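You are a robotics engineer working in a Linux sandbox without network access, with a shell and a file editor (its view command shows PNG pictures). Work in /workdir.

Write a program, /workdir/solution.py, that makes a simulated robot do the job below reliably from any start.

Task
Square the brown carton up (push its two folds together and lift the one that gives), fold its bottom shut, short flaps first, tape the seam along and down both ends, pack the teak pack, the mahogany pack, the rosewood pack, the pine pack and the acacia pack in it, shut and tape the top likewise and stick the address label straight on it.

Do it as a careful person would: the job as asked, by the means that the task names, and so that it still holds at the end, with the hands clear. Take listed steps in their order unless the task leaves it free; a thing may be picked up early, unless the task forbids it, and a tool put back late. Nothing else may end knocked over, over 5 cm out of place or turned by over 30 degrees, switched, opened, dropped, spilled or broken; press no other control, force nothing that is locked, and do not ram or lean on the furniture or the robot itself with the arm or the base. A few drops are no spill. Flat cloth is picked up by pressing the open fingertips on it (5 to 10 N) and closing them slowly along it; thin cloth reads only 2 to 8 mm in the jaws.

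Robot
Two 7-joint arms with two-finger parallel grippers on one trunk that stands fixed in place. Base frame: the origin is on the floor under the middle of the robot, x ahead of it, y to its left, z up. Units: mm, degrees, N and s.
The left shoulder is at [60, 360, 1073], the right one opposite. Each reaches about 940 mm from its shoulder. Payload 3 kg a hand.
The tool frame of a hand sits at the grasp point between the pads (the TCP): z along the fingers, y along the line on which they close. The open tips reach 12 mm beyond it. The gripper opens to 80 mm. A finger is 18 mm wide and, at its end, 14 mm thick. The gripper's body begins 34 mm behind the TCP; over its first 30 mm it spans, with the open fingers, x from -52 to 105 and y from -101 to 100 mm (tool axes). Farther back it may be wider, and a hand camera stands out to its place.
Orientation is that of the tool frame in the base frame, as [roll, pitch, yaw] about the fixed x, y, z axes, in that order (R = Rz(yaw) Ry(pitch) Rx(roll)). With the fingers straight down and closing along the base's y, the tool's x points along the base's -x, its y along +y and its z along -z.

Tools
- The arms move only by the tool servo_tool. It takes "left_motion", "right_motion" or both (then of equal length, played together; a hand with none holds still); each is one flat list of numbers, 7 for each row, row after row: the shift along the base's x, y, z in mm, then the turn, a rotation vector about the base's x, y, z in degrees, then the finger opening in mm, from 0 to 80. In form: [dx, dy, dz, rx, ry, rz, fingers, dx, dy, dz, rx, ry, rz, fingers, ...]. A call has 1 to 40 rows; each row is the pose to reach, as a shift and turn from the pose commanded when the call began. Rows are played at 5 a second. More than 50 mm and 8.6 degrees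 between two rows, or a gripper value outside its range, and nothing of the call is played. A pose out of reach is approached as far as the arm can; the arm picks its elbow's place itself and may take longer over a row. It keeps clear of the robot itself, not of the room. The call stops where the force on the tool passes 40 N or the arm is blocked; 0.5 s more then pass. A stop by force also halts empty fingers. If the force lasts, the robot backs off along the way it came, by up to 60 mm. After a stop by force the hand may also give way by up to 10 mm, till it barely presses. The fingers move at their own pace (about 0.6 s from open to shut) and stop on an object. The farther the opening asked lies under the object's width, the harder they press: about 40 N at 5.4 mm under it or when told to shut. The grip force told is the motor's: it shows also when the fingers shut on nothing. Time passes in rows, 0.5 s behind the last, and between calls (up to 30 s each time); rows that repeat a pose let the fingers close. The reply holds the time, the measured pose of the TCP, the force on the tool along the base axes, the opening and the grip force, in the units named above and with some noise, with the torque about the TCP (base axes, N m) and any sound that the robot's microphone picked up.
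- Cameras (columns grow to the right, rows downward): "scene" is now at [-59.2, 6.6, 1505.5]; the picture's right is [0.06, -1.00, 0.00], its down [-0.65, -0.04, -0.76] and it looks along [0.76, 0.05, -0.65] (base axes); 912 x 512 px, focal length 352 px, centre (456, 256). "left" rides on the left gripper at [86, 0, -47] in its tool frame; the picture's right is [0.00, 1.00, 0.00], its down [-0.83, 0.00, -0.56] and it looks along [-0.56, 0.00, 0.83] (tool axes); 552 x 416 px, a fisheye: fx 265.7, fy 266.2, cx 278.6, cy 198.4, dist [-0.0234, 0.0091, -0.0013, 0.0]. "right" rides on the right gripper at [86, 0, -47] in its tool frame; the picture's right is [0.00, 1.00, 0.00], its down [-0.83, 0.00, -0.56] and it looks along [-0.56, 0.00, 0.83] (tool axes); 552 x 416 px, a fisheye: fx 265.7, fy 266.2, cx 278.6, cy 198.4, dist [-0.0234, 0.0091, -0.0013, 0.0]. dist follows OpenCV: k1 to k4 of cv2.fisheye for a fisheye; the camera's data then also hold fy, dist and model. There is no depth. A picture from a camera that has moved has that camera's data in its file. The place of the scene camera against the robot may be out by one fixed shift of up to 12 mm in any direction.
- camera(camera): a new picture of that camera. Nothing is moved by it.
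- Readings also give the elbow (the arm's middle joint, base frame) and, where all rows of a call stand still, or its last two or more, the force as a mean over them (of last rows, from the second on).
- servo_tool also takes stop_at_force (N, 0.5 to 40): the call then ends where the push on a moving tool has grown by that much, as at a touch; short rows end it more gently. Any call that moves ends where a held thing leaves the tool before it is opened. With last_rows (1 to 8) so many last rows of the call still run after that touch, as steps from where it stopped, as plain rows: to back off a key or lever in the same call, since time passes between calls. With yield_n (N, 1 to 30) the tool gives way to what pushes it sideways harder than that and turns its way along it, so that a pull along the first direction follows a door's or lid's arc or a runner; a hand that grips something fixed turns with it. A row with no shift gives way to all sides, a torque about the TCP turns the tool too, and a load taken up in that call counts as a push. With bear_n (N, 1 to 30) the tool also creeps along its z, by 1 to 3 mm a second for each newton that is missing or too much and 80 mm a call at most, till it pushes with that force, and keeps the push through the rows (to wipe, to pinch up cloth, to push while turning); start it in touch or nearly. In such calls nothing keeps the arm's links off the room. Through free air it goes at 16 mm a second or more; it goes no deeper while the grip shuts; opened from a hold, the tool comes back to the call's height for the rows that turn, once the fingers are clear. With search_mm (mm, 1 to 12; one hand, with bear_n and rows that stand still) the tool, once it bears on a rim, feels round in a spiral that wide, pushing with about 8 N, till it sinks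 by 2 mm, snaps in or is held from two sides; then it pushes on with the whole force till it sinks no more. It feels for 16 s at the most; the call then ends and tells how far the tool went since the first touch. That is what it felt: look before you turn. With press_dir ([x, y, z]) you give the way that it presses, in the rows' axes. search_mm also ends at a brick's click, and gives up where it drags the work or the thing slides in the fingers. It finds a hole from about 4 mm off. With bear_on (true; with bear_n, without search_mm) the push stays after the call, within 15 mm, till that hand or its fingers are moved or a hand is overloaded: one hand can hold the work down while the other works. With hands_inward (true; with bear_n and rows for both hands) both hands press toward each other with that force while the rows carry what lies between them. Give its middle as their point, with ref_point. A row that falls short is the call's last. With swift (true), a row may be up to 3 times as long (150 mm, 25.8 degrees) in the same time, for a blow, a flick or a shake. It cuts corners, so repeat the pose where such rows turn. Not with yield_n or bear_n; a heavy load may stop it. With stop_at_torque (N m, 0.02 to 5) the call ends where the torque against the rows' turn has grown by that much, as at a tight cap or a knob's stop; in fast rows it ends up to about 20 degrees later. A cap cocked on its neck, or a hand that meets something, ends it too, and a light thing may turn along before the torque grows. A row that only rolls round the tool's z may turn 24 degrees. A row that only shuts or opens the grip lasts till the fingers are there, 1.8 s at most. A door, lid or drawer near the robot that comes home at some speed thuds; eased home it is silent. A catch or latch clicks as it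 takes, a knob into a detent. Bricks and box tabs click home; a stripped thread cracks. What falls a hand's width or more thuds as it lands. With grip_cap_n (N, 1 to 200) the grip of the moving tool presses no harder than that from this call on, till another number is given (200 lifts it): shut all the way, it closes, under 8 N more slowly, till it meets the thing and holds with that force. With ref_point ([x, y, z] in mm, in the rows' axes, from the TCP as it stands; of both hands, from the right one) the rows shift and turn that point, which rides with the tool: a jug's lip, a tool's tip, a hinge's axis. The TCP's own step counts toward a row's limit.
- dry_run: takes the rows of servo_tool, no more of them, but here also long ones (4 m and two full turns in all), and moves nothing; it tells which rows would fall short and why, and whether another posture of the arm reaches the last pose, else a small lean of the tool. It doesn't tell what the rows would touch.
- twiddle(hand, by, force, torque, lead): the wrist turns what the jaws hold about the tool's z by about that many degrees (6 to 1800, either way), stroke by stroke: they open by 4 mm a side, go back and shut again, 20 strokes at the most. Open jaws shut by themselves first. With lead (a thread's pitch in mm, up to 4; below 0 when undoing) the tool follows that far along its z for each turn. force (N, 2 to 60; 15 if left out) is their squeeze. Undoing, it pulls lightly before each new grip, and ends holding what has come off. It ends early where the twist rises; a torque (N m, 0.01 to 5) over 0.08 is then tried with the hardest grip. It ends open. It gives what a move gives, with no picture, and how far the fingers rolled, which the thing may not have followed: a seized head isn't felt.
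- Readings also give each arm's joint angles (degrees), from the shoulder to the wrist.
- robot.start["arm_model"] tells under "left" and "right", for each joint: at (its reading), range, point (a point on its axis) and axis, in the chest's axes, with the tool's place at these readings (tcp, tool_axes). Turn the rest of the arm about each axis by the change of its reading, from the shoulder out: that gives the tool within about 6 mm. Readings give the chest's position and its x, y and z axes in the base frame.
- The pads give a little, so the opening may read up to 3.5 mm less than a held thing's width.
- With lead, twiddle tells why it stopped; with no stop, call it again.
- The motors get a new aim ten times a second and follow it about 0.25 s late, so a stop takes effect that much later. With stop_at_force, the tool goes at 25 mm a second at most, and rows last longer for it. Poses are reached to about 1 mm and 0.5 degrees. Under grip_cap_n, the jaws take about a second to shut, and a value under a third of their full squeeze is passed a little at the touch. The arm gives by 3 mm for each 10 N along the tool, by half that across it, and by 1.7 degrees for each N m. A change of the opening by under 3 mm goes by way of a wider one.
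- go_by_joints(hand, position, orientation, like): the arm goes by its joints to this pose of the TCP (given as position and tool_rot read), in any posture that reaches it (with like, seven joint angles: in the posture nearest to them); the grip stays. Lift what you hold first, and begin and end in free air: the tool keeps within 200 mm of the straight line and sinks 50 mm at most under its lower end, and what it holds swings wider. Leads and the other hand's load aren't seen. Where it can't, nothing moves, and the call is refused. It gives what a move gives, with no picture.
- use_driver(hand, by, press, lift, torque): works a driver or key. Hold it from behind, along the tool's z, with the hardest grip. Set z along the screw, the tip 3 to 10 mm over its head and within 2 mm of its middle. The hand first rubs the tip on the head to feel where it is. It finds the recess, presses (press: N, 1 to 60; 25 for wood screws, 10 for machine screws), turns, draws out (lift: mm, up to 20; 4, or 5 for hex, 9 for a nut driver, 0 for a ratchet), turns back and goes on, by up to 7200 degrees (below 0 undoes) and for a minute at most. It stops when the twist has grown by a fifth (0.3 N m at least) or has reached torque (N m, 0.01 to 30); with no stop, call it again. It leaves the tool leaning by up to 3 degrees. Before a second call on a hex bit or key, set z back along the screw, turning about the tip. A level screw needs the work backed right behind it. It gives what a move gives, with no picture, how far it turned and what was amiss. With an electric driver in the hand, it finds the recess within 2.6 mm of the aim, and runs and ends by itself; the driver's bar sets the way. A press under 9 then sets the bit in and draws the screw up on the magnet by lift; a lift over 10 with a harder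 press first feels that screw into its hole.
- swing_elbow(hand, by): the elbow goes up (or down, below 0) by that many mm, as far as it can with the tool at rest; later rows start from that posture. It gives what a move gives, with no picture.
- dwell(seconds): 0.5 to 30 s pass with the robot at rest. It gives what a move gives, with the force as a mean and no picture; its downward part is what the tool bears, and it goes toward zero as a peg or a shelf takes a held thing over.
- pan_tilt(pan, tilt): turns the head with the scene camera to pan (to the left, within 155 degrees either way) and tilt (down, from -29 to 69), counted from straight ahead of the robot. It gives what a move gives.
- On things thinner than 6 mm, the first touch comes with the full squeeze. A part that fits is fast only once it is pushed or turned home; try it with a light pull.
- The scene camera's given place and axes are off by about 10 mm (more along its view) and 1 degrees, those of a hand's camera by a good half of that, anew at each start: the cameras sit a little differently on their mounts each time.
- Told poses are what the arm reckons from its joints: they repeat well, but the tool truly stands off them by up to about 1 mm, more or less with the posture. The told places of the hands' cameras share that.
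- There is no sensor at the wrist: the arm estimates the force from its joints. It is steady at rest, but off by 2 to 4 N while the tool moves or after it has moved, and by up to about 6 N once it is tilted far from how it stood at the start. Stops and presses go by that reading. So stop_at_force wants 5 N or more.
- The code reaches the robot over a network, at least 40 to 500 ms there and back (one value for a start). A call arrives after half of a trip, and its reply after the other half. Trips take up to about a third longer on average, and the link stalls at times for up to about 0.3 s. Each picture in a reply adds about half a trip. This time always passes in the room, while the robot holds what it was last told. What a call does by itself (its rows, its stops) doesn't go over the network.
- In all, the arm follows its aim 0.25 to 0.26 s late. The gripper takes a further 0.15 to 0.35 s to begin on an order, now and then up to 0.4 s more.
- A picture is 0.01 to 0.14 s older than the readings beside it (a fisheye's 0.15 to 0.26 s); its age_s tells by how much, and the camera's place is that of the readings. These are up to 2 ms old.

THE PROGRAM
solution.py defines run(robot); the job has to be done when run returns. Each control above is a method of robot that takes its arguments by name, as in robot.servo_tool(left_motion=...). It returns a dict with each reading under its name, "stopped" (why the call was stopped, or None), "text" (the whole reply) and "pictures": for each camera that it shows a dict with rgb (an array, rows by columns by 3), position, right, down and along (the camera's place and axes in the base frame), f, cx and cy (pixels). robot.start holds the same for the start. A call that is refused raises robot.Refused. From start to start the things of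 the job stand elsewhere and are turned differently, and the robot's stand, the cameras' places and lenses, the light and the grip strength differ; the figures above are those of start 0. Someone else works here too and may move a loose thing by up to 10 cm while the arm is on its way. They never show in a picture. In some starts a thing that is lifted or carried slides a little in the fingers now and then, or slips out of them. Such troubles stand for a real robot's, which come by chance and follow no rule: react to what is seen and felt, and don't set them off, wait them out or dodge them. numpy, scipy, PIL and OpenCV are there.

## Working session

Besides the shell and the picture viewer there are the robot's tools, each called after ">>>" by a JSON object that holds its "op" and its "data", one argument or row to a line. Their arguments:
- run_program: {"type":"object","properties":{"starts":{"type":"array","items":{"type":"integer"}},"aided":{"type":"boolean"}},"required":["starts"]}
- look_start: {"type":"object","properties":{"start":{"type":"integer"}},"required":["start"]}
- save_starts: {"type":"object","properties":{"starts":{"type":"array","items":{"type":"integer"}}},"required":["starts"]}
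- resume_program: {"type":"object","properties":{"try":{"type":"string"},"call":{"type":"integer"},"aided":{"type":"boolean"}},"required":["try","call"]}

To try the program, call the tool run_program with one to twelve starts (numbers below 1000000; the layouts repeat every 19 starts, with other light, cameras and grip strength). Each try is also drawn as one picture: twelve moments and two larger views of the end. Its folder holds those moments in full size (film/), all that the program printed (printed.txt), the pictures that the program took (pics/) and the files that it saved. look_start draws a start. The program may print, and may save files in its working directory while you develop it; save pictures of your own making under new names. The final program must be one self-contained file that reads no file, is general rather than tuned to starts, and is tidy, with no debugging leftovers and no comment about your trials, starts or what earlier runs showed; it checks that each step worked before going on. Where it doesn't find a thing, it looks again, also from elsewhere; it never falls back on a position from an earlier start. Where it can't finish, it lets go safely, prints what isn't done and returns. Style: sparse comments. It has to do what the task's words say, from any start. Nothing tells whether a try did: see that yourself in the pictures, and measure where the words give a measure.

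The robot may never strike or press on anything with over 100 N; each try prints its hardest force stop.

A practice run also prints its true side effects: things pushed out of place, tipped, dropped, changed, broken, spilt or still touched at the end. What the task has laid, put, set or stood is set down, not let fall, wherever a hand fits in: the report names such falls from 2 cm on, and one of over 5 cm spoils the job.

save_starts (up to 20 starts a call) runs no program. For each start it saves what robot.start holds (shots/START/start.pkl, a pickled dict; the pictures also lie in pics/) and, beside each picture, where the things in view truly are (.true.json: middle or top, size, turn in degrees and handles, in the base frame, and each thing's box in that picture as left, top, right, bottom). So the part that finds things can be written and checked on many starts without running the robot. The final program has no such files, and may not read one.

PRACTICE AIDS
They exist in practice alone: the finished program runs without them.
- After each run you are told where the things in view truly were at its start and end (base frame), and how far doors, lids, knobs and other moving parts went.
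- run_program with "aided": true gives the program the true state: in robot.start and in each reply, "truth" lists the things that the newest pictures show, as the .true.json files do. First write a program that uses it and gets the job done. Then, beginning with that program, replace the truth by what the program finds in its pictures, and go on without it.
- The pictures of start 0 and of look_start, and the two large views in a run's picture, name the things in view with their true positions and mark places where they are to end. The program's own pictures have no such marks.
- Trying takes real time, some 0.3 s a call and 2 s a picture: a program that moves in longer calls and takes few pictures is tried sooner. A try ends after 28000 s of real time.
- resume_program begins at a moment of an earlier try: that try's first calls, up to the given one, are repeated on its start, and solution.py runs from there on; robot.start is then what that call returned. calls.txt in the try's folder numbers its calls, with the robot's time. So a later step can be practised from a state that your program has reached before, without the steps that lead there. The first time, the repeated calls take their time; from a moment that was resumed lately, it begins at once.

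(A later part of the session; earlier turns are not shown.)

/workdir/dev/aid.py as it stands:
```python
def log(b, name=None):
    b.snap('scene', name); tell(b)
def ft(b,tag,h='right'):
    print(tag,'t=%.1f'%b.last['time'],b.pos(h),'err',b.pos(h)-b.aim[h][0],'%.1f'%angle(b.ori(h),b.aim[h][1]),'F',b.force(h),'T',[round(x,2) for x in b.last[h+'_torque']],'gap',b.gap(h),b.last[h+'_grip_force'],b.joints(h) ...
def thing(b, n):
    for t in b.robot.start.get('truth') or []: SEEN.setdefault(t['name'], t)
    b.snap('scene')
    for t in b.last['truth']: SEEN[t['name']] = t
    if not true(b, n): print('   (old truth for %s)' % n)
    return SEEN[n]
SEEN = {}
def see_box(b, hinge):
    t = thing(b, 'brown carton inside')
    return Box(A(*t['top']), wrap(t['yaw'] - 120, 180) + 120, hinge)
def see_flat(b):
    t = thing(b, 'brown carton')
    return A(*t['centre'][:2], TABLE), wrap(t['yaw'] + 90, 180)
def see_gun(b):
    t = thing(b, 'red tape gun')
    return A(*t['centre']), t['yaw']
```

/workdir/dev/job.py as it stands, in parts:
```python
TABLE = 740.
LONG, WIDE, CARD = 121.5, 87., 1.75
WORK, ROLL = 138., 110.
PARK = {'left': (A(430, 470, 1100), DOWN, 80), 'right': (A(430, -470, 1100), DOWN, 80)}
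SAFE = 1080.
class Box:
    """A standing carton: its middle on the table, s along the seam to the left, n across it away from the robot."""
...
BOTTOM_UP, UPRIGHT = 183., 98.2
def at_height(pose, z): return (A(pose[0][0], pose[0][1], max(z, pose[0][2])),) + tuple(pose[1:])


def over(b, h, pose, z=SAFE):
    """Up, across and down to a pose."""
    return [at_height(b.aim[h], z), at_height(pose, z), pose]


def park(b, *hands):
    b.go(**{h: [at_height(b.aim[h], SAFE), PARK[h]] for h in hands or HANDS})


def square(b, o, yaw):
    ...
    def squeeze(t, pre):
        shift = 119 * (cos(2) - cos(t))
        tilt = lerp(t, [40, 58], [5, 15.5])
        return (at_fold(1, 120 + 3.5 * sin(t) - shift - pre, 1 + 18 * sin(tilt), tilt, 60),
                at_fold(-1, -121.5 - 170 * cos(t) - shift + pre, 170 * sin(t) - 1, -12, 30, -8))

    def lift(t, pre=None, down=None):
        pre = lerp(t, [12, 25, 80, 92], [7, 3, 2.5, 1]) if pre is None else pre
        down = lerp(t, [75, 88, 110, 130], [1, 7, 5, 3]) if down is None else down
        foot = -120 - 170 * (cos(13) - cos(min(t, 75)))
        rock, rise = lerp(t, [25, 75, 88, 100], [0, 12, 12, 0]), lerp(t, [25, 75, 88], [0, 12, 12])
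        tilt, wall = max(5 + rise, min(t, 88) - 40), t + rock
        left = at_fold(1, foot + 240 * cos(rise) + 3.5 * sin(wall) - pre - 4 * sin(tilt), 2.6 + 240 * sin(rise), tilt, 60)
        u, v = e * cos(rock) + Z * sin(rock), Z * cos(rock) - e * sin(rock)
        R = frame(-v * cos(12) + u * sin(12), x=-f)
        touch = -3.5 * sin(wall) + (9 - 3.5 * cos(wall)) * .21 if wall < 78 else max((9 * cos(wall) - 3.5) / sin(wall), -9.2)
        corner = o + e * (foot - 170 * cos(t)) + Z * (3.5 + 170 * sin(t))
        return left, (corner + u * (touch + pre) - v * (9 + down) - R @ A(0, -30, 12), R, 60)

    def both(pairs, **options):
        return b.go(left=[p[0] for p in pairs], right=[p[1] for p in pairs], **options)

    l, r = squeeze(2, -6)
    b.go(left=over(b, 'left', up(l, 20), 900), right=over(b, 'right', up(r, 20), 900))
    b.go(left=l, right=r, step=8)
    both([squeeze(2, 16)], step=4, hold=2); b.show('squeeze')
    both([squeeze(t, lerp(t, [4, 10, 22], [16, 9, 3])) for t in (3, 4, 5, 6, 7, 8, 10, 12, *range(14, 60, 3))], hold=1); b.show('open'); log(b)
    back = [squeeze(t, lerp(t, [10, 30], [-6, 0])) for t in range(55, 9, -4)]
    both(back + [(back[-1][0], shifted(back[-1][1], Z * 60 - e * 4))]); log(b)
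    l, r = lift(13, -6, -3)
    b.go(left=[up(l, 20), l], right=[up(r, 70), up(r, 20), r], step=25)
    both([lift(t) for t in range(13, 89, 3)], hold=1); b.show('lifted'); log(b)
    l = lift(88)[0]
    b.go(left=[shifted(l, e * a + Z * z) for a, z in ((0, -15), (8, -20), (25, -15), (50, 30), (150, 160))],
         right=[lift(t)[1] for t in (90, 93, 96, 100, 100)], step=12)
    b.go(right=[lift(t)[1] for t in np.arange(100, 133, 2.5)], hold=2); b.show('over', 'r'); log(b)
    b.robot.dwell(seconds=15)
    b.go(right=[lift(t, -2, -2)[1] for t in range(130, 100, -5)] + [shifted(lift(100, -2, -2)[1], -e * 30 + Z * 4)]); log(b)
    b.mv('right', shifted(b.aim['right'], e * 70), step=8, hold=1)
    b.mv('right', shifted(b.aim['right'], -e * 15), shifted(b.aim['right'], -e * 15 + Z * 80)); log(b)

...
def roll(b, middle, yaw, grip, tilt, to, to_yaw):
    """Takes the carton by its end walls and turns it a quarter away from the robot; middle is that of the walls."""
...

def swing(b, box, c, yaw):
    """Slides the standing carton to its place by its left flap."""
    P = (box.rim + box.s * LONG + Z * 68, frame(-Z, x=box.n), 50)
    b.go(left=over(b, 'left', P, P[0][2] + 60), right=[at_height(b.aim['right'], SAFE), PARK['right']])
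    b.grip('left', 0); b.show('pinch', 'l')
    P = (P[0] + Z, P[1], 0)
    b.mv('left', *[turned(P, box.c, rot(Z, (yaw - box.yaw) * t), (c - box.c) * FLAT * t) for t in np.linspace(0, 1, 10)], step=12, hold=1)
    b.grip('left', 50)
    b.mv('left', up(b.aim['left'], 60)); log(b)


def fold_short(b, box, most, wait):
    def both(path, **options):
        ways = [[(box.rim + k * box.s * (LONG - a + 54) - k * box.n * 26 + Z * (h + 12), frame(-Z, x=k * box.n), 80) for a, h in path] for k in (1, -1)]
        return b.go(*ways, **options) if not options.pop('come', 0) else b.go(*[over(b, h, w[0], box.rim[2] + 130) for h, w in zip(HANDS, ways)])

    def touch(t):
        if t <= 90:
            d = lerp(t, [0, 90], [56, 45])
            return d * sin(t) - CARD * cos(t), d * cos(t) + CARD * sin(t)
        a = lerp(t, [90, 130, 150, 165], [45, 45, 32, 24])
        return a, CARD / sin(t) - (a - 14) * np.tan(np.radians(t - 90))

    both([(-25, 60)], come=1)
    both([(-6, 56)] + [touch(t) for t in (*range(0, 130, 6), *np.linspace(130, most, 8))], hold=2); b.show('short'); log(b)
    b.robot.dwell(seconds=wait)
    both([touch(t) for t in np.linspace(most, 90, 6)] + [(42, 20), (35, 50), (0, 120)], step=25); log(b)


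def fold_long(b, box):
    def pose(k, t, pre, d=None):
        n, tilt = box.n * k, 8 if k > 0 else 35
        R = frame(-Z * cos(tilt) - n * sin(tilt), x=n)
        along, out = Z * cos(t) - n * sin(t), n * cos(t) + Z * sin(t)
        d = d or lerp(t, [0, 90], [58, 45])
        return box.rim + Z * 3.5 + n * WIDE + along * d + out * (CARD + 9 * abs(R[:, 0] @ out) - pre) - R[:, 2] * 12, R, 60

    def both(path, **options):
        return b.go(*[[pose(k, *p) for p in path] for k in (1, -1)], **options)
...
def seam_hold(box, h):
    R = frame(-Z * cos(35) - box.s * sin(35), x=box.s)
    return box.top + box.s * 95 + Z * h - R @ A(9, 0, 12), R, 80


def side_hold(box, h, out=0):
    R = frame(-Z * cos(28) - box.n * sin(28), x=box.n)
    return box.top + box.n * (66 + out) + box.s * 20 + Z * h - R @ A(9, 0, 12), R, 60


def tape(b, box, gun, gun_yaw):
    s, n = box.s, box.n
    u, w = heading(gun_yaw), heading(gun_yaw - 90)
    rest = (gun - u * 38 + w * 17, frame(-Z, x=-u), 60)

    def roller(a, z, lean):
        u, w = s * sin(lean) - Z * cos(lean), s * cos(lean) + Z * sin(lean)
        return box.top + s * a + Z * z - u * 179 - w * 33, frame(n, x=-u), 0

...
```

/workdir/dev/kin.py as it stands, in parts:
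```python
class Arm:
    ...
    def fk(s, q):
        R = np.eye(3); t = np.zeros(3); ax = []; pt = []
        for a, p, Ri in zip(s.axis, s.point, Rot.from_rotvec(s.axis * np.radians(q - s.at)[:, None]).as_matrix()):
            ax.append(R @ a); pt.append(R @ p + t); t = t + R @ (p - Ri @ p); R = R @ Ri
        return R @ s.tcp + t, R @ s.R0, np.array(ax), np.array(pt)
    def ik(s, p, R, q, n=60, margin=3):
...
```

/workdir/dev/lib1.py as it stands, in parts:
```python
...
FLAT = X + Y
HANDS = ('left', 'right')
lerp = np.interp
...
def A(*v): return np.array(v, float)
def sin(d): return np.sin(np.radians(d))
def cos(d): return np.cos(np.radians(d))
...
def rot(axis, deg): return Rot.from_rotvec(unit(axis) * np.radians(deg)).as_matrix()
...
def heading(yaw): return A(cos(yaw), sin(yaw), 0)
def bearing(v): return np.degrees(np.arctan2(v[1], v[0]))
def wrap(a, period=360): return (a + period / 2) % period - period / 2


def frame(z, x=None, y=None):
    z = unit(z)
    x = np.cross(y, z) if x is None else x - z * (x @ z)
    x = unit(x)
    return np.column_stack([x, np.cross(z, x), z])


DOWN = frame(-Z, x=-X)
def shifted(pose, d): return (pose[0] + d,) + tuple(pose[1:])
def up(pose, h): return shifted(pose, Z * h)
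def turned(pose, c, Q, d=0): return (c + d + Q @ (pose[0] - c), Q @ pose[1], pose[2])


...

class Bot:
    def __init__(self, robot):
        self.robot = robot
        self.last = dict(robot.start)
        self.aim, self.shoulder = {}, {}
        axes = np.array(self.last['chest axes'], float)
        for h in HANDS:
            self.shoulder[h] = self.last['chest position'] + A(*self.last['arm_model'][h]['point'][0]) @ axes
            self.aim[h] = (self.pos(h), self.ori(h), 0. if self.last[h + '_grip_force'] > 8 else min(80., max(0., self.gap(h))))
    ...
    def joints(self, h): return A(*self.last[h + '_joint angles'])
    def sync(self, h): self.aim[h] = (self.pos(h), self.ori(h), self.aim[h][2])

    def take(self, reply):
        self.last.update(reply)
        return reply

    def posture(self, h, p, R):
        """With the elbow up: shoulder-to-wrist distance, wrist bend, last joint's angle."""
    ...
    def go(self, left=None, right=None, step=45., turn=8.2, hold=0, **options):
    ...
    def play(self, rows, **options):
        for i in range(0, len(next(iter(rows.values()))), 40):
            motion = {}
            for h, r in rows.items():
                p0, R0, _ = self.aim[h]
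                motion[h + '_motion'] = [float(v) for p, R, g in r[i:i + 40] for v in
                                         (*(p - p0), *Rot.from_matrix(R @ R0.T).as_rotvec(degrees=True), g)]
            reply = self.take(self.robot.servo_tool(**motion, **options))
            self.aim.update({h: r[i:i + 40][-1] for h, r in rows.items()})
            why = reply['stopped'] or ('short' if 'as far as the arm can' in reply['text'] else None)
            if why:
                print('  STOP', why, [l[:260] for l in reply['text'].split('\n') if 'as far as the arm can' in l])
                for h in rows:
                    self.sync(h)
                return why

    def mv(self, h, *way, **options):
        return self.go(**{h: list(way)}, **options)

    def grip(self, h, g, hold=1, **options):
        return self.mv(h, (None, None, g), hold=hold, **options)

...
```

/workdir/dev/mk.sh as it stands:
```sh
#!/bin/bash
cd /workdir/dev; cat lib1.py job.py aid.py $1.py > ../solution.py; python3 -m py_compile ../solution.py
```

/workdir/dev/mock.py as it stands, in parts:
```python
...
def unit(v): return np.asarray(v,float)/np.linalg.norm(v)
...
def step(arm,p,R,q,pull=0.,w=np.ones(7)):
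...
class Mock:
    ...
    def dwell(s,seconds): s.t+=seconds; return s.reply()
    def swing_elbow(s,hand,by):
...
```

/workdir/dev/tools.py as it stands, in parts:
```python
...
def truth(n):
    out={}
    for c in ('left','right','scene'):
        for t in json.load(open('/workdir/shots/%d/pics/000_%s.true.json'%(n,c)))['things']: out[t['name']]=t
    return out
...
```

```bash
cd /workdir/dev; cat > t1.py <<'EOF'
import sys; sys.path.insert(0,'/workdir/dev')
from mock import Mock
exec(open('lib1.py').read()); exec(open('job.py').read())
def q(b,t,h='right'): print('  %-8s'%t,b.joints(h).round().astype(int),'elbow',A(*b.last[h+'_elbow']).round(),A(*b.posture(h,*b.aim[h][:2])).round(), b.robot.bad[-1:]); b.robot.bad.clear()
for cy,gy,hinge,yaw in ((-130,-480,BOTTOM_UP,138),(-40,-380,UPRIGHT,138),(100,-180,BOTTOM_UP,138),(100,-180,UPRIGHT,138)):
    b=Bot(Mock(6)); box=Box(A(655,cy,0),yaw,hinge); s,n=box.s,box.n; print(cy,hinge)
    def roller(a, z, lean):
        u, w = s * sin(lean) - Z * cos(lean), s * cos(lean) + Z * sin(lean)
        return box.top + s * a + Z * z - u * 179 - w * 33, frame(n, x=-u), 0
    end=136
    b.mv('right',(A(730,gy,1000),DOWN)); b.take(b.robot.swing_elbow('right',400)); q(b,'lift')
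    P=roller(-end-30,30,45); a=b.robot.arm['right']
    q1,e1,e2=a.ik(P[0],P[1],[0,55,0,70,100,45,105]); q0=b.joints('right'); print(q1,e1,e2)
    for t in np.linspace(0,1,9):
        p,R=a.fk(q0+(q1-q0)*t)[:2]
        if cy==-40: print('    ',p.round(),'z',R[:,2].round(2).tolist(),'roller',(p-179*R[:,0]-33*R[:,1]).round())
        b.mv('right',(p,R))
    q(b,'pre')
    b.take(b.robot.swing_elbow('right',400)); q(b,'swing')
    for t,P in (('start',roller(-end,-45,57)),('corner',roller(-end,0,57)),('top',roller(-end+17,10,-10)),('half',roller(15,10,-10)),('edge',roller(end-17,10,-10)),('round',roller(end,0,-82)),('down',roller(end,-50,-82)),('cut',roller(end,-50,-40)),('away',roller(end+40,60,-40))):
        b.mv('right',P,step=10); q(b,t)
EOF
python3 t1.py | cut -c1-220
```

```text
-130 183.0
  lift     [ -6  27  -5  92   3  61 -12] elbow [ 274. -389. 1318.] [608.  85. -10.] []
[-11.2  43.1   4.8  78.9 107.3  59.7  97.4] 0.005979128624342672 0.000377949961437493
  pre      [-19  44  17  79 101  55  96] elbow [ 329. -429. 1244.] [633.  56. 120.] []
  swing    [ -9  43   2  79 109  61  98] elbow [ 333. -402. 1248.] [633.  56. 120.] []
  start    [-11  52   4  79 112  63 100] elbow [ 355. -409. 1205.] [633.  57. 122.] []
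  corner   [-10  47   4  81 111  62 103] elbow [ 343. -406. 1229.] [627.  57. 125.] []
  top      [ -1  13   6 115 122  55  30] elbow [ 213. -355. 1362.] [496.  46.  55.] []
  half     [  4   1  11 131 136  51  21] elbow [ 143. -337. 1388.] [426.  36.  46.] []
  edge     [ 10  -7  17 139 150  47  13] elbow [  96. -329. 1396.] [392.  27.  37.] []
  round    [ 134  -99 -103  144  163   51 -171] elbow [ 332. -528. 1007.] [362.  39. -85.] [(37.3, 'right', array([431.,  71., 991.]), 3, 1, array([ 134.,  -92., -102.,  144.,  163.,   51., -161.]))]
  down     [ 135  -99 -108  142  157   51 -167] elbow [ 332. -524.  999.] [366.  47. -85.] []
  cut      [127 -37 -92 144 164  48 -67] elbow [ 244. -464. 1323.] [368.  32. -26.] [(42.7, 'right', array([ 487.,   21., 1036.]), 3, 2, array([127., -37., -92., 144., 164.,  48., -67.]))]
  away     [-33 -59  76 143 164  46  28] elbow [-112. -151. 1255.] [392.  15. -11.] [(45.8, 'right', array([ 457.,   48., 1146.]), 6, 2, array([-33., -59.,  76., 143., 164.,  46.,  28.]))]
-40 98.2
  lift     [ 0 25 -2 95  1 60 -2] elbow [ 268. -362. 1325.] [597.  84.  -2.] []
[ -6.1  50.1   8.2  78.3 114.5  55.3  86.8] 0.010106158124444875 0.0013457225340896767
     [ 730. -380. 1000.] z [-0.0, 0.0, -1.0] roller [ 909. -413. 1000.]
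     [ 743. -342.  984.] z [0.01, 0.22, -0.98] roller [ 903. -427.  967.]
     [ 759. -307.  974.] z [0.05, 0.42, -0.9] roller [ 884. -429.  924.]
     [ 777. -278.  971.] z [0.11, 0.6, -0.79] roller [ 856. -414.  879.]
     [ 798. -256.  971.] z [0.2, 0.74, -0.65] roller [ 824. -379.  839.]
     [ 821. -241.  974.] z [0.3, 0.82, -0.48] roller [ 794. -325.  814.]
     [ 844. -236.  977.] z [0.42, 0.85, -0.31] roller [ 774. -262.  811.]
     [ 868. -239.  978.] z [0.55, 0.83, -0.15] roller [ 768. -200.  832.]
     [ 890. -251.  977.] z [0.67, 0.74, -0.0] roller [ 778. -151.  873.]
  pre      [-16  53  24  78 106  49  84] elbow [ 354. -412. 1205.] [635.  50. 110.] []
  swing    [ -1  50   1  79 118  58  88] elbow [ 354. -364. 1215.] [635.  50. 110.] []
  start    [ -2  61   3  75 121  61  92] elbow [ 376. -368. 1155.] [647.  52. 114.] []
  corner   [ -2  55   3  78 120  60  94] elbow [ 366. -367. 1186.] [637.  51. 116.] []
  top      [ 10  23   2 113 135  55  19] elbow [ 257. -320. 1331.] [513.  41.  41.] []
  half     [ 17  14   8 126 150  53   7] elbow [ 207. -304. 1359.] [460.  34.  27.] []
  edge     [ 23  10  13 131 164  52  -2] elbow [ 177. -291. 1370.] [438.  30.  12.] []
  round    [ -19   78   68  130  162   64 -144] elbow [ 383. -392. 1110.] [442.  45. -91.] [(34.1, 'right', array([514.,  87., 985.]), 4, 1, array([-38.,  72.,  78., 131., 164.,  46., -97.]))]
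  down     [ -16   81   62  127  157   66 -142] elbow [ 386. -379. 1085.] [455.  50. -90.] []
  cut      [ -36   89   76  130  162   48 -115] elbow [ 364. -480. 1062.] [430.  39. -40.] []
  away     [ -34   96   85  133  163   51 -125] elbow [ 366. -468. 1033.] [436.  24. -50.] [(45.4, 'right', array([ 457.,  138., 1062.]), 18, 7, array([ -34.,   96.,   85.,  133.,  163.,   51., -125.]))]
100 183.0
  lift     [13 29  3 88 -2 63 16] elbow [ 280. -307. 1309.] [620.  87.  15.] []
[  4.8  45.9  11.   73.1 119.   41.1  89. ] 0.03822756038513836 0.002463831011710821
  pre      [ -8  50  32  72 109  33  85] elbow [ 351. -358. 1222.] [647.  36. 118.] []
  swing    [ 12  45   0  74 124  45  91] elbow [ 336. -301. 1237.] [647.  36. 118.] []
  start    [ 10  54   3  74 129  49  93] elbow [ 358. -302. 1193.] [649.  38. 117.] []
  corner   [ 11  49   2  75 127  47  96] elbow [ 348. -302. 1217.] [644.  37. 121.] []
  top      [ 28  24  -2  98 144  38  21] elbow [ 240. -266. 1329.] [569.  22.  52.] []
  half     [ 37  18   1 106 162  35   5] elbow [ 200. -254. 1348.] [546.  14.  38.] []
  edge     [117  52 -83 109 163  37  55] elbow [  18.  -96. 1261.] [549.  10.   6.] [(31.0, 'right', array([ 568.,  179., 1120.]), 28, 4, array([117.,  52., -83., 109., 163.,  37.,  55.]))]
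  round    [125  97 -87  91 163  11  31] elbow [ -54.  -58. 1027.] [ 549.   28. -111.] [(36.5, 'right', array([426., 307., 986.]), 19, 8, array([125.,  97., -87.,  91., 163.,  11.,  31.]))]
  down     [124  97 -83  87 163   8  30] elbow [ -46.  -55. 1022.] [ 553.   33. -107.] [(38.2, 'right', array([426., 307., 936.]), 26, 12, array([124.,  97., -83.,  87., 163.,   8.,  30.]))]
  cut      [124  97 -91 102 163  25  73] elbow [ -46.  -54. 1034.] [538.  21. -61.] [(41.7, 'right', array([ 487.,  251., 1036.]), 17, 8, array([124.,  97., -91., 102., 163.,  25.,  73.]))]
  away     [125  97 -99 101 163  26  75] elbow [ -52.  -54. 1047.] [ 548.   13. -101.] [(44.4, 'right', array([ 462.,  273., 1128.]), 3, 1, array([125.,  97., -98., 102., 163.,  26.,  74.]))]
100 98.2
  lift     [13 29  3 88 -2 63 16] elbow [ 280. -307. 1309.] [620.  87.  15.] []
[  3.7  53.6  12.   71.7 121.9  44.5  81.8] 0.0842851864031413 0.006046255459466442
  pre      [-10  59  35  70 109  35  77] elbow [ 369. -367. 1178.] [652.  38. 109.] []
  swing    [ 12  53  -1  73 128  49  85] elbow [ 355. -298. 1199.] [652.  38. 109.] []
  start    [ 11  64   2  68 131  53  90] elbow [ 374. -298. 1138.] [665.  40. 112.] []
  corner   [ 11  58   2  72 131  51  91] elbow [ 366. -299. 1169.] [655.  39. 114.] []
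  top      [ 29  30  -3 100 148  46  15] elbow [ 265. -254. 1304.] [567.  28.  37.] []
  half     [ 29  25   8 108 164  44  -2] elbow [ 235. -248. 1325.] [541.  22.  17.] []
  edge     [-25  67  79 110 164  40 -63] elbow [ 364. -413. 1180.] [535.  20.  -6.] [(31.0, 'right', array([ 568.,  179., 1035.]), 55, 7, array([-25.,  67.,  79., 110., 164.,  40., -63.]))]
  round    [   0   93   74  105  164   59 -155] elbow [ 374. -281. 1032.] [ 559.   35. -105.] [(34.5, 'right', array([485., 253., 957.]), 2, 1, array([ -12.,   95.,   80.,  109.,  164.,   51., -130.]))]
  down     [   2   96   71  101  159   59 -152] elbow [ 369. -273. 1011.] [ 569.   39. -102.] []
  cut      [ -13   99   81  109  164   49 -122] elbow [ 381. -349. 1014.] [539.  30. -54.] []
  away     [  -9   99   89  110  164   53 -127] elbow [ 381. -327. 1025.] [543.  20. -73.] [(44.8, 'right', array([ 457.,  278., 1062.]), 14, 7, array([  -9.,   99.,   89.,  110.,  164.,   53., -127.]))]
```

```bash
cd /workdir/dev; cat > t2.py <<'EOF'
import sys; sys.path.insert(0,'/workdir/dev')
from mock import *
exec(open('lib1.py').read()); exec(open('job.py').read())
M=Mock(6); a=M.arm['right']
def swivel(q,P,deg):
    for i in range(int(abs(deg)/3)):
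        p,Q,ax,pt=a.fk(q); J=np.r_[np.cross(ax,p-pt).T/1000,ax.T*.3]; N=np.linalg.svd(J)[2][-1]
        d=unit(pt[4]-pt[0]); v=N[:3]@ax[:3]@d
        q=step(a,P[0],P[1],q+N*np.clip(np.sign(deg)*3/v,-8,8))[0]
    return q
def trial(cy,hinge,al,gam,sw,pt=-10,cx=655,verbose=False):
    box=Box(A(cx,cy,0),180-al,hinge); s,n=box.s,box.n
    def roller(x, z, lean):
        u, w = s * sin(lean) - Z * cos(lean), s * cos(lean) + Z * sin(lean)
        return box.top + s * x + Z * z - u * 179 - w * 33, frame(n*cos(gam)+u*sin(gam), x=-u), 0
    K=[(-136,-45,57),(-136,0,57),(-119,10,pt),(15,10,pt),(119,10,pt),(136,0,-82),(136,-50,-82),(136,-50,-40)]
    P=roller(*K[0]); q,e1,e2=a.ik(P[0],P[1],[0,55,0,75,110,50,95])
    if e1>2: return '   far    '
    M.q['right']=q; M.cmd['right']=P[:2]; M.swing_elbow('right',400); q=M.q['right']
    worst=(999,0); err=0
    for k in range(len(K)-1):
        if k==3: q=swivel(q,P,sw)
        for t in np.linspace(0,1,9)[1:]:
            P=roller(*(A(*K[k])*(1-t)+A(*K[k+1])*t)); q,e1,e2=step(a,P[0],P[1],q); err=max(err,e1,e2*2)
            m=np.minimum(q-a.lo,a.hi-q); m[3]-=15
            if m.min()<worst[0]: worst=(m.min(),m.argmin()+1,k)
        if verbose: print(K[k+1],q.round(),a.fk(q)[3][3].round())
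    return '%3d q%d k%d%s'%(*worst,'!' if err>2 else ' ')
if __name__=='__main__':
  for gam in (0,18):
    for al in (30,36,42,50):
      for sw in (0,40,-40):
        print('gam',gam,'al',al,'sw %3d'%sw,' | '.join(trial(cy,h,al,gam,sw) for cy in (-130,-40,30,100) for h in (BOTTOM_UP,UPRIGHT)),flush=True)
EOF
time python3 t2.py
```

```text
gam 0 al 30 sw   0   0 q4 k4  |   2 q4 k4  |   0 q5 k4! |   0 q5 k4  |   0 q5 k5! |   0 q5 k4  |   0 q5 k4! |    far    
gam 0 al 30 sw  40   0 q5 k5  |   3 q4 k4  |   0 q5 k6! |   1 q5 k4  |   0 q5 k5! |   0 q5 k4  |   0 q5 k4! |    far    
gam 0 al 30 sw -40   0 q5 k5  |   0 q5 k5  |   0 q5 k6! |   0 q5 k4  |   0 q2 k6! |   0 q5 k4  |   0 q2 k6! |    far    
gam 0 al 36 sw   0   0 q5 k4! |   0 q5 k4  |   0 q5 k4! |   0 q5 k4  |   0 q5 k5! |   0 q2 k6! |   0 q5 k3! |   0 q5 k3!
gam 0 al 36 sw  40   0 q5 k4! |   0 q5 k4  |   0 q3 k4! |   0 q5 k4  |   0 q5 k4! |   0 q5 k4! |   0 q5 k3! |   0 q5 k3!
gam 0 al 36 sw -40   0 q5 k4! |   0 q5 k4  |   0 q5 k5! |   0 q5 k4! |   0 q5 k5! |   0 q5 k4! |   0 q5 k3! |   0 q5 k3!
gam 0 al 42 sw   0   0 q2 k4! |   0 q5 k4  |   2 q5 k3! |   0 q5 k3! |   0 q5 k3! |   0 q2 k4! |   0 q5 k3! |   0 q5 k2!
gam 0 al 42 sw  40   0 q2 k6! |   0 q5 k4  |   1 q5 k3! |   0 q5 k4! |   0 q5 k3! |   0 q2 k4! |   0 q5 k3! |   0 q2 k6!
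gam 0 al 42 sw -40   0 q2 k6! |   0 q5 k4  |   2 q5 k3! |   0 q5 k3! |   0 q5 k3! |   0 q5 k3! |   0 q5 k3! |   0 q5 k3!
gam 0 al 50 sw   0   0 q5 k3! |   0 q5 k3! |   0 q5 k3! |   0 q5 k4! |   0 q5 k2! |   0 q5 k6! |   1 q5 k2! |   0 q5 k6!
gam 0 al 50 sw  40   0 q5 k3! |   0 q2 k6! |   0 q5 k3! |   0 q5 k4! |   0 q5 k3! |   0 q2 k4! |   0 q2 k6! |   0 q5 k6!
gam 0 al 50 sw -40   0 q5 k3! |   0 q5 k3! |   0 q5 k3! |   0 q5 k3! |   0 q5 k3! |   0 q2 k6! |   1 q5 k2! |   0 q2 k6!
gam 18 al 30 sw   0    far     |    far     |    far     |    far     |    far     |    far     |    far     |    far    
gam 18 al 30 sw  40    far     |    far     |    far     |    far     |    far     |    far     |    far     |    far    
gam 18 al 30 sw -40    far     |    far     |    far     |    far     |    far     |    far     |    far     |    far    
gam 18 al 36 sw   0    far     |    far     |    far     |    far     |    far     |    far     |    far     |    far    
gam 18 al 36 sw  40    far     |    far     |    far     |    far     |    far     |    far     |    far     |    far    
gam 18 al 36 sw -40    far     |    far     |    far     |    far     |    far     |    far     |    far     |    far    
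gam 18 al 42 sw   0   0 q2 k6! |   0 q5 k4! |   0 q5 k4! |   0 q5 k4! |   0 q5 k3! |   0 q5 k3! |   0 q2 k5  |   0 q5 k3!
gam 18 al 42 sw  40   0 q5 k4! |   0 q5 k4! |   0 q5 k4! |   0 q5 k4! |   0 q5 k3! |   0 q5 k3! |   0 q5 k3  |   0 q5 k3!
gam 18 al 42 sw -40   0 q5 k4! |   0 q5 k4! |   0 q5 k4! |   0 q5 k4! |   0 q5 k4! |   0 q5 k4! |   0 q2 k5  |   0 q6 k5!
gam 18 al 50 sw   0   0 q2 k4! |   0 q5 k3! |   0 q5 k4! |   0 q5 k4! |   0 q5 k4  |   0 q5 k3  |   0 q5 k3! |   0 q2 k6!
gam 18 al 50 sw  40   0 q2 k4! |   0 q5 k3! |   0 q5 k3! |   0 q5 k3! |   0 q5 k3  |   0 q5 k3  |   0 q5 k3! |   0 q5 k2!
gam 18 al 50 sw -40   0 q2 k4! |   0 q5 k4! |   0 q5 k6! |   0 q5 k4! |   0 q2 k5  |   0 q2 k5  |   0 q6 k4! |   0 q2 k4!
real	0m18.663s
user	0m17.254s
sys	0m0.141s
```

```bash
cd /workdir
cd dev; python3 - <<'EOF'
s=open('lib1.py').read()
s=s.replace("""                for h in rows:
                    self.sync(h)
                return why
""","""                for h in rows:
                    self.sync(h)
                if 'stop_at_force' not in options:
                    raise Trouble(why)
                return why
""").replace("class Bot:","class Trouble(Exception):\n    pass\n\n\nclass Bot:")
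s=s.replace("    def grip(self","""    def elbows_up(self, *hands):
        for h in hands or HANDS:
            try:
                self.take(self.robot.swing_elbow(hand=h, by=300))
            except self.robot.Refused as e:
                print('   swing refused', e)

    def grip(self""")
open('lib1.py','w').write(s)
s=open('job.py').read()
s=s.replace("WORK, ROLL = 138., 110.\n","")
s=s.replace("""        shift = 119 * (cos(2) - cos(t))
        tilt = lerp(t, [40, 58], [5, 15.5])
""","""        shift = 170 * (cos(2) - cos(t))
        tilt = lerp(t, [40, 64], [5, 21])
""")
s=s.replace("foot = -120 - 170 * (cos(13) - cos(min(t, 75)))","foot = -120 - 170 * (cos(2) - cos(min(t, 75)))")
a=s.index("    both([squeeze(t, lerp(t, [4, 10, 22]"); z=s.index("    l = lift(88)[0]")
s=s[:a]+"""    both([squeeze(t, lerp(t, [4, 10, 22], [16, 9, 3])) for t in (3, 4, 5, 6, 7, 8, 10, 12, *range(13, 65, 3))], hold=1); b.show('open'); log(b)
    b.robot.dwell(seconds=6)
    back = [(squeeze(t, lerp(t, [12, 30], [-8, 0]))[0], squeeze(t, 0)[1]) for t in range(60, 11, -4)]
    both(back + [(back[-1][0], shifted(back[-1][1], -e * 6)), (back[-1][0], shifted(back[-1][1], Z * 70 - e * 6))]); log(b)
    l, r = lift(15, -8, 0)
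    b.go(left=[l], right=[up(r, 70), up(r, 25), r], step=25); log(b)
    both([lift(t) for t in (*range(15, 88, 3), 88)], hold=1); b.show('lifted'); log(b)
"""+s[z:]
a=s.index("def swing(b"); z=s.index("def fold_short")
s=s[:a]+'''def swing(b, box, c, yaw):
    """Turns the open carton by its near long flap."""
    P = (box.rim - box.n * WIDE + Z * 70, frame(-Z, x=box.s), 44)
    b.go(left=over(b, 'left', P, P[0][2] + 60), right=[at_height(b.aim['right'], SAFE), PARK['right']])
    b.grip('left', 0); b.show('pinch', 'l')
    P = (P[0] + Z, P[1], 0)
    b.mv('left', *[turned(P, box.c, rot(Z, (yaw - box.yaw) * t), (c - box.c) * FLAT * t) for t in np.linspace(0, 1, 20)], hold=1)
    b.grip('left', 44)
    b.mv('left', up(b.aim['left'], 60)); log(b)


def spin(b, box, c, by):
    """Turns the shut carton between both hands, a pair of walls at a time; returns it as it then stands."""
    first = 45 + .3 * bearing(c)
    while by > 0:
        quarters = int(np.floor((box.yaw - first + 1) / 90))
        side = box.yaw - 90 * quarters
        turn, half = min(by, first + 90 - side), (WIDE if quarters % 2 else LONG) + CARD

        def hands(pre, t=0., lift=0):
            out = []
            for k in (1, -1):
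                n = heading(side) * k
                R = frame(-Z * cos(8) - n * sin(8), x=n)
                P = (box.top + n * (half - pre) + Z * (lift - 24) - R @ A(-9, 0, 12), R, 70)
                out.append(turned(P, box.c, rot(Z, turn * t), (c - box.c) * t))
            return out

        b.go(*[over(b, h, p, box.top[2] + 45) for h, p in zip(HANDS, hands(-14))])
        way = [hands(4, t) for t in np.linspace(0, 1, int(turn / 6) + 2)]
        b.go(*hands(4), step=6, hold=1); b.show('spin')
        b.go([w[0] for w in way], [w[1] for w in way], hold=1)
        b.go(*map(list, zip(hands(-2, 1), hands(-14, 1), hands(-14, 1, 55))), step=25); log(b)
        box, by = Box(c, box.yaw + turn, box.hinge), by - turn
    return Box(box.c, wrap(box.yaw - 135, 180) + 135, box.hinge)


'''+s[z:]
s=s.replace("- k * box.n * 26 + Z * (h + 12), frame(-Z, x=k * box.n), 80)","+ box.n * 26 + Z * (h + 12), frame(-Z, x=-box.n), 80)")
s=s.replace("n, tilt = box.n * k, 8 if k > 0 else 35","n, tilt = box.n * k, 30").replace("d = d or lerp(t, [0, 90], [58, 45])","d = d or 58")
a=s.index("def tape(b")
s=s[:a]+'''def tape(b, box, gun, gun_yaw, whole):
    s, n = box.s, box.n
    u, w = heading(gun_yaw), heading(gun_yaw - 90)
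    rest = (gun - u * 38 + w * 17, frame(-Z, x=-u), 60)

    def roller(a, z, lean):
        u, w = s * sin(lean) - Z * cos(lean), s * cos(lean) + Z * sin(lean)
        return box.top + s * a + Z * z - u * 179 - w * 33, frame(n, x=-u), 0

    hold = seam_hold if whole else side_hold
    b.go(left=over(b, 'left', hold(box, 65), box.top[2] + 130), right=over(b, 'right', up(rest, 70), box.top[2] + 130))
    b.elbows_up()
    b.go(left=hold(box, -7), right=rest, step=10, hold=1)
    b.grip('right', 0, hold=3); b.show('gun'); log(b)
    b.mv('right', up(rest, 30)[:2], step=10)
    end = LONG + CARD + 13
    begin = -85 if whole else 35
    beside = shifted(roller(-20, 60, -20), -n * 190)
    high = [at_height(rest, 960)[:2], (A(650, beside[0][1] - 60, max(1060, beside[0][2])), rest[1]), beside]
    b.mv('right', *high, roller(begin, 60, -10), roller(begin, 22, -10), hold=1); ft(b, 'start'); log(b)
    b.mv('right', roller(begin, 9.5, -10), step=3, hold=3); ft(b, 'touch')
    if whole:
        b.mv('right', roller(15, 9.5, -10), step=8, hold=1); ft(b, 'half'); log(b)
        b.mv('left', seam_hold(box, 5), shifted(seam_hold(box, 40), s * 25), shifted(seam_hold(box, 60), s * 30 + n * 150), side_hold(box, 50, 45), side_hold(box, 8), step=30)
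        b.mv('left', side_hold(box, -7), step=5, hold=1); b.show('side'); log(b)
    b.mv('right', roller(end - 18, 9.5, -10), step=8, hold=1); ft(b, 'edge')
    corner = [roller(end - 13 + 14.5 * sin(a), 14.5 * cos(a), -10 - 82 * a / 90) for a in (0, 22, 45, 68, 90)]
    b.mv('right', *corner, roller(end + 1, -8, -92), hold=1); ft(b, 'round')
    b.mv('right', roller(end - 4, -8, -92), step=2, hold=2); ft(b, 'wall')
    b.mv('right', roller(end - 4, -50, -92), step=4, hold=2); ft(b, 'down'); log(b)
    for lean in (-60, -50, -46, -42, -38):
        b.mv('right', roller(end - 13 + max(13, -27.9 * cos(lean + 159)) - 5, -50, lean), step=10, turn=5, hold=1); ft(b, 'cut %d' % lean)
        if 'snap' in b.last['text']:
            break
    b.mv('right', roller(end + 30, -45, lean), roller(end + 30, 60, -30), step=25); ft(b, 'away')
    b.mv('right', shifted(roller(end - 30, 70, -25), -n * 120), *high[::-1], up(rest, 25)[:2])
    b.go(left=[side_hold(box, 40, 15), up(side_hold(box, 40, 15), 40)], right=up(rest, 1)[:2], step=8, hold=1); ft(b, 'rest')
    b.grip('right', 60)
    b.mv('right', at_height(b.aim['right'], box.top[2] + 60))
    b.elbows_up(); log(b)


def seal(b, box, place, gun):
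    fold_short(b, box, *((160, 3) if box.hinge == BOTTOM_UP else (140, 20)))
    swing(b, see_box(b, box.hinge), place, 0)
    box = see_box(b, box.hinge)
    fold_long(b, box)
    tape(b, see_box(b, box.hinge), *see_gun(b), True)
    box = spin(b, see_box(b, box.hinge), place, 180)
    tape(b, box, *see_gun(b), False)
    return box
'''
s=s.replace("R = frame(-Z * cos(28) - box.n * sin(28), x=box.n)\n    return box.top + box.n * (66 + out) + box.s * 20","R = frame(-Z * cos(40) - box.n * sin(40), x=box.n)\n    return box.top + box.n * (58 + out) - box.s * 10")
open('job.py','w').write(s)
s=open('aid.py').read().replace("wrap(t['yaw'] - 120, 180) + 120","wrap(t['yaw'] - 135, 180) + 135")
open('aid.py','w').write(s)
EOF
cat > f1.py <<'EOF'
def run(robot):
    b=Bot(robot)
    park(b)
    o,yaw=see_flat(b); gun=see_gun(b); print(o,yaw,gun)
    place=A(675,o[1]-65,TABLE)
    square(b,o,yaw)
    o2,y2=see_flat(b); print(o2,y2)
    roll(b,o2+Z*88.5-heading(y2+90)*5,y2+90,Z*52-heading(y2+90)*3,25,place+Z*137,90)
    b.elbows_up()
    box=seal(b,see_box(b,BOTTOM_UP),place,gun)
    box=spin(b,box,place,90)
    b.elbows_up()
    roll(b,box.c+Z*135,box.yaw,Z*5,25,place+Z*88.5+X*42,90)
    b.elbows_up()
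    roll(b,place+Z*88.5+X*42,90,Z*52-X*25,25,place+Z*53.3,90)
    park(b); log(b)
EOF
cat > sim.py <<'EOF'
import sys; sys.path.insert(0,'/workdir/dev')
from mock import Mock
import json
from tools import truth
exec(open('/workdir/solution.py').read())
V=len(sys.argv)==2
def log(b,name=None): pass
def see_flat(b):
    st['k']+=1
    return (A(*T['brown carton']['centre'][:2],740)-heading(yaw0+90)*(70 if st['k']>1 else 0),yaw0)
def see_gun(b): return A(*T['red tape gun']['centre']),T['red tape gun']['yaw']
def see_box(b,h): return Box(st['c'],st['yaw'],h)
def wrapf(name,f):
    g=globals()[name]
    def w(b,*a): r=g(b,*a); f(*a); return r
    globals()[name]=w
wrapf('roll',lambda m,y,g,t,to,ty: st.update(c=to,yaw=ty))
wrapf('swing',lambda box,c,y: st.update(c=c,yaw=180+y))
def show(s,tag='',hands='lr'):
    m=s.robot; w={}
    for t,q in m.trace:
        for h in HANDS:
            a=m.arm[h]; d=np.minimum(q[h]-a.lo,a.hi-q[h]); d[3]=min(q[h][3]-30,174-q[h][3])
            if d.min()<w.get(h,(8,))[0]: w[h]=(int(d.min()),'q%d'%(d.argmin()+1))
    if V or w or m.bad: print('  %-10s %5.0f'%(tag,m.t),*[s.joints(h).round().astype(int) for h in HANDS],w,m.bad[:1])
    m.trace.clear(); m.bad.clear()
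Bot.show=show
def ft(b,tag): b.show(tag)
for n in map(int,sys.argv[1:]):
    T=truth(n); print('layout',n)
    if 'red tape gun' not in T: T['red tape gun']={'centre':[760,T['brown carton']['centre'][1]-378,769],'yaw':0}
    yaw0=wrap(T['brown carton']['yaw']+90,180); st={'k':0}
    run(Mock(n))
EOF
./mk.sh f1; time python3 sim.py 6 | cut -c1-200;  python3 sim.py 11 13 | cut -c1-220
```

```text
layout 6
[730.  15. 740.] 0.0 (array([ 744., -363.,  769.]), 5.0)
  squeeze       10 [ 16  53   3  86   4  39 -76] [ 15  48  -5  94 -12  40 -70] {} []
  open          16 [ 10  58  15  82  13  35 -83] [ 14  32  -5  98 -11  53 -73] {} []
  lifted        36 [  -7   62   36   84   30   33 -105] [  9  33  -2  97  32  52 -13] {} []
  over          46 [ -26   40   40   97   32   49 -105] [24 41 -5 88 20 48  7] {} []
[730. -55. 740.] 0.0
  held          74 [-28  62  51  99  96  41 -72] [-11  45  12 105 106  72 -63] {} []
  rolled        78 [-13  50  32  92  57  50  56] [-3 43  5 93 70 69 48] {} []
  down          79 [-13  51  32  91  57  50  55] [-3 45  5 92 70 69 47] {} []
  short         97 [22 35  0 92  0 52 22] [ 14  30   0 101   0  49  14] {} []
  pinch        108 [ 24  26  16  96  -8  60 -47] [ -1 -31 -14 144  -8  66 -10] {} []
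  long ready   119 [ -1  25  24 103  26  46 -87] [  22   19  -13  107   42   56 -104] {} []
  long 45      122 [  5  30  24  98  23  43 -81] [  26   23  -10  105   43   52 -100] {} []
  long 90      125 [  8  35  23  97  22  39 -81] [  27   27   -9  104   46   48 -102] {} []
  gun          139 [ 48  22 -10 116 -54  22  87] [  1  43  -3 103   4  34 -10] {} []
  start        148 [ 48  22 -10 116 -54  22  87] [ 7 36  3 81 93 80 52] {} []
  touch        150 [ 48  22 -10 116 -54  22  87] [ 7 37  3 82 93 81 51] {} []
  half         153 [ 48  22 -10 116 -54  22  87] [  7  20   5 107  96  80  42] {} []
  side         160 [  12   34   14   98   46   42 -101] [  7  20   5 107  96  80  42] {} []
  edge         164 [  12   34   14   98   46   42 -101] [  7   5   6 128  99  80  36] {} []
  round        167 [  12   34   14   98   46   42 -101] [ 10   6  10 159 109  84 -78] {} []
  wall         169 [  12   34   14   98   46   42 -101] [ 10   6  10 158 109  84 -77] {} []
  down         172 [  12   34   14   98   46   42 -101] [ 10  15   9 155 108  85 -84] {} []
  cut -60      176 [  12   34   14   98   46   42 -101] [  9   1  10 154 107  82 -36] {} []
  cut -50      177 [  12   34   14   98   46   42 -101] [  8   0   9 151 105  82 -22] {} []
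  cut -46      179 [  12   34   14   98   46   42 -101] [  8   0   9 149 105  81 -16] {} []
  cut -42      180 [  12   34   14   98   46   42 -101] [  8   0   9 148 104  81 -11] {} []
  cut -38      181 [  12   34   14   98   46   42 -101] [  8   0   9 146 104  81  -6] {} []
  away         183 [  12   34   14   98   46   42 -101] [  8 -17   9 146 103  79  19] {} []
  rest         194 [ 11  26  12  97  43  50 -95] [  3  43  -5 103   6  34 -11] {} []
  spin         205 [ 28  33  -2  96  11  48 -72] [  7  27  12 106   3  45 -75] {} []
  spin         214 [  22   58    2   51    6   74 -115] [ 14  13   9 129   2  30 -23] {'left': (5, 'q4')} []
  spin         225 [  26   53   -1   60    9   70 -114] [ 14  18  10 122  -1  33 -20] {} []
  gun          241 [  22   33    2   97   53   46 -104] [ -4  43   2 103  -2  34  -6] {} []
  start        249 [  22   33    2   97   53   46 -104] [  0  17  13 111  95  78  42] {} []
  touch        251 [  22   33    2   97   53   46 -104] [  0  18  13 111  95  78  40] {} []
  edge         255 [  22   33    2   97   53   46 -104] [  0   5  14 128  99  79  36] {} []
  round        258 [  22   33    2   97   53   46 -104] [  2   6  18 159 109  83 -78] {} []
  wall         260 [  22   33    2   97   53   46 -104] [  2   6  18 158 109  83 -78] {} []
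  down         263 [  22   33    2   97   53   46 -104] [  2  16  17 155 107  83 -84] {} []
  cut -60      266 [  22   33    2   97   53   46 -104] [  0   1  18 154 107  82 -36] {} []
  cut -50      268 [  22   33    2   97   53   46 -104] [  0   0  18 151 105  82 -22] {} []
  cut -46      269 [  22   33    2   97   53   46 -104] [  0   0  17 149 105  81 -16] {} []
  cut -42      271 [  22   33    2   97   53   46 -104] [  0   0  17 148 104  81 -11] {} []
  cut -38      272 [  22   33    2   97   53   46 -104] [ -1   0  17 146 104  81  -6] {} []
  away         274 [  22   33    2   97   53   46 -104] [  0 -17  16 146 104  81  20] {} []
  rest         285 [ 22  25   0  97  49  53 -98] [ -3  43   1 103  -1  34  -7] {} []
  spin         295 [ 35  33 -10  96  17  49 -75] [  0  28  20 106  -2  45 -71] {} []
  spin         305 [  25   58   -6   51   13   75 -118] [  5  14  17 129  -2  30 -21] {'left': (4, 'q4')} []
  held         320 [  4  40   9 113 121  70 -70] [-18  40  20 116 106  70 -70] {} []
  rolled       324 [ 8 50  4 89 78 62 47] [-7 48 12 92 67 65 45] {} []
  down         326 [ 8 52  4 88 78 62 46] [-7 50 12 91 67 64 44] {} []
  held         338 [  3  41   9 110 119  69 -68] [-14  41  16 113 107  71 -68] {} []
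  rolled       342 [ 7 52  5 87 77 62 47] [-6 50  9 90 68 66 45] {} []
  down         344 [ 7 54  5 86 77 62 46] [-6 52  9 89 68 65 44] {} []
layout 11
[719. -96. 740.] -20.0 (array([ 749., -463.,  769.]), 2.0)
[ 695.1 -161.8  740. ] -20.0
  spin         213 [  27   69    8   33    0   81 -109] [  1   8  11 136   5  29 -34] {'left': (2, 'q4')} [(210.3, 'left', array([752., -66., 973.]), 16, 0, array([ 29.,  64.,   4.,  33.,   3.,  84., -92.]))]
  spin         224 [  30   74    8   22    0   86 -106] [  1  13  12 130   2  30 -30] {'left': (-8, 'q4')} [(213.5, 'left', array([773., -76., 915.]), 38, 1, array([  27.,   69.,    8.,   33.,   -0.,   81., -109.]))]
  gun          240 [ 33  85 -53  11  90  81 -71] [-12  45   2  99  -2  36 -11] {'left': (-18, 'q4')} [(224.5, 'left', array([747., -99., 915.]), 28, 0, array([  30.,   74.,    8.,   22.,   -0.,   86., -106.]))]
  start        249 [ 33  85 -53  11  90  81 -71] [-13  15  13 114  87  88  42] {'left': (-18, 'q4')} []
  touch        251 [ 33  85 -53  11  90  81 -71] [-12  16  13 114  87  88  41] {'left': (-18, 'q4')} []
  edge         254 [ 33  85 -53  11  90  81 -71] [-14   3  13 130  89  90  37] {'left': (-18, 'q4')} []
  round        258 [ 33  85 -53  11  90  81 -71] [-14   3  12 162  88  90 -78] {'left': (-18, 'q4')} []
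  wall         260 [ 33  85 -53  11  90  81 -71] [-14   4  12 161  88  90 -77] {'left': (-18, 'q4')} []
  down         263 [ 33  85 -53  11  90  81 -71] [-14  14  12 158  87  88 -84] {'left': (-18, 'q4')} []
  cut -60      266 [ 33  85 -53  11  90  81 -71] [-14  -2  12 157  89  91 -35] {'left': (-18, 'q4')} []
  cut -50      268 [ 33  85 -53  11  90  81 -71] [-14  -3  12 154  89  91 -21] {'left': (-18, 'q4')} []
  cut -46      269 [ 33  85 -53  11  90  81 -71] [-14  -2  12 152  89  91 -16] {'left': (-18, 'q4')} []
  cut -42      270 [ 33  85 -53  11  90  81 -71] [-14  -2  13 150  89  91 -10] {'left': (-18, 'q4')} []
  cut -38      272 [ 33  85 -53  11  90  81 -71] [-14  -2  13 149  89  91  -5] {'left': (-18, 'q4')} []
  away         274 [ 33  85 -53  11  90  81 -71] [-14 -20  11 149  91  95  20] {'left': (-18, 'q4')} []
  rest         284 [ 32  77 -55  11  90  89 -68] [-10  45   0  99   0  36 -13] {'left': (-18, 'q4')} [(281.0, 'left', array([ 685., -100.,  943.]), 65, 8, array([ 33.,  84., -54.,  11.,  90.,  82., -71.]))]
  spin         295 [ 39  85 -84  11  90  96 -61] [-10  25  19 111   0  44 -83] {'left': (-18, 'q4')} [(290.1, 'left', array([ 685.,  -87., 1023.]), 63, 8, array([ 32.,  77., -55.,  11.,  90.,  89., -68.]))]
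  spin         304 [  28   74    6   22    2   86 -109] [ -6   9  18 136   3  29 -32] {'left': (-18, 'q4')} [(295.1, 'left', array([675., -66., 915.]), 44, 6, array([ 39.,  85., -84.,  11.,  90.,  96., -61.]))]
  held         320 [ 23  96   2  13 105  57 -26] [-29  41  18 114  94  75 -65] {'left': (-16, 'q4')} [(304.3, 'left', array([773., -76., 915.]), 38, 1, array([  28.,   74.,    7.,   22.,    1.,   86., -109.]))]
  rolled       323 [ 20  94 -13  13  82  75  81] [-16  49   9  90  61  73  44] {'left': (-16, 'q4')} [(319.6, 'left', array([678., -30., 900.]), 163, 12, array([ 22.,  96.,   2.,  13., 105.,  58., -26.]))]
  down         325 [19 94 -8 13 77 74 80] [-16  51   9  89  61  73  43] {'left': (-16, 'q4')} [(323.5, 'left', array([722., -30., 836.]), 66, 8, array([19., 94., -8., 13., 77., 75., 80.]))]
  held         338 [ 21  96  10  13  97  55 -26] [-26  42  16 111  95  75 -64] {'left': (-16, 'q4')} [(325.2, 'left', array([722., -25., 824.]), 68, 7, array([19., 94., -8., 13., 77., 75., 80.]))]
  rolled       342 [19 95 -9 13 79 74 80] [-15  51   8  88  61  73  44] {'left': (-16, 'q4')} [(337.7, 'left', array([695., -30., 912.]), 150, 12, array([ 21.,  96.,  11.,  13.,  97.,  57., -27.]))]
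  down         343 [20 95 -9 13 79 73 79] [-15  53   8  87  61  73  43] {'left': (-16, 'q4')} [(341.6, 'left', array([727., -30., 826.]), 62, 7, array([19., 95., -9., 13., 79., 74., 80.]))]
layout 13
[730. 215. 740.] 0.0 (array([ 744., -163.,  769.]), 5.0)
[730. 145. 740.] 0.0
  spin         215 [  17   41  -12   81   16   64 -132] [ 43  28  -5 106   6  39 -15] {'right': (2, 'q4')} [(207.1, 'right', array([741.,  81., 914.]), 10, 0, array([  27.,   69.,   12.,   33.,   -3.,   80., -101.]))]
  spin         226 [  24   38  -17   87   20   62 -132] [ 42  33  -5  97   6  42 -14] {'right': (2, 'q4')} [(217.9, 'right', array([754.,  47., 914.]), 3, 0, array([ 26.,  69.,   8.,  32.,  -0.,  80., -99.]))]
  spin         306 [  16   41  -11   81   16   64 -132] [ 43  28  -5 106   6  39 -15] {'right': (2, 'q4')} [(297.9, 'right', array([741.,  81., 914.]), 10, 0, array([  27.,   69.,   12.,   33.,   -4.,   80., -101.]))]
real	0m1.257s
user	0m1.331s
sys	0m0.050s
```

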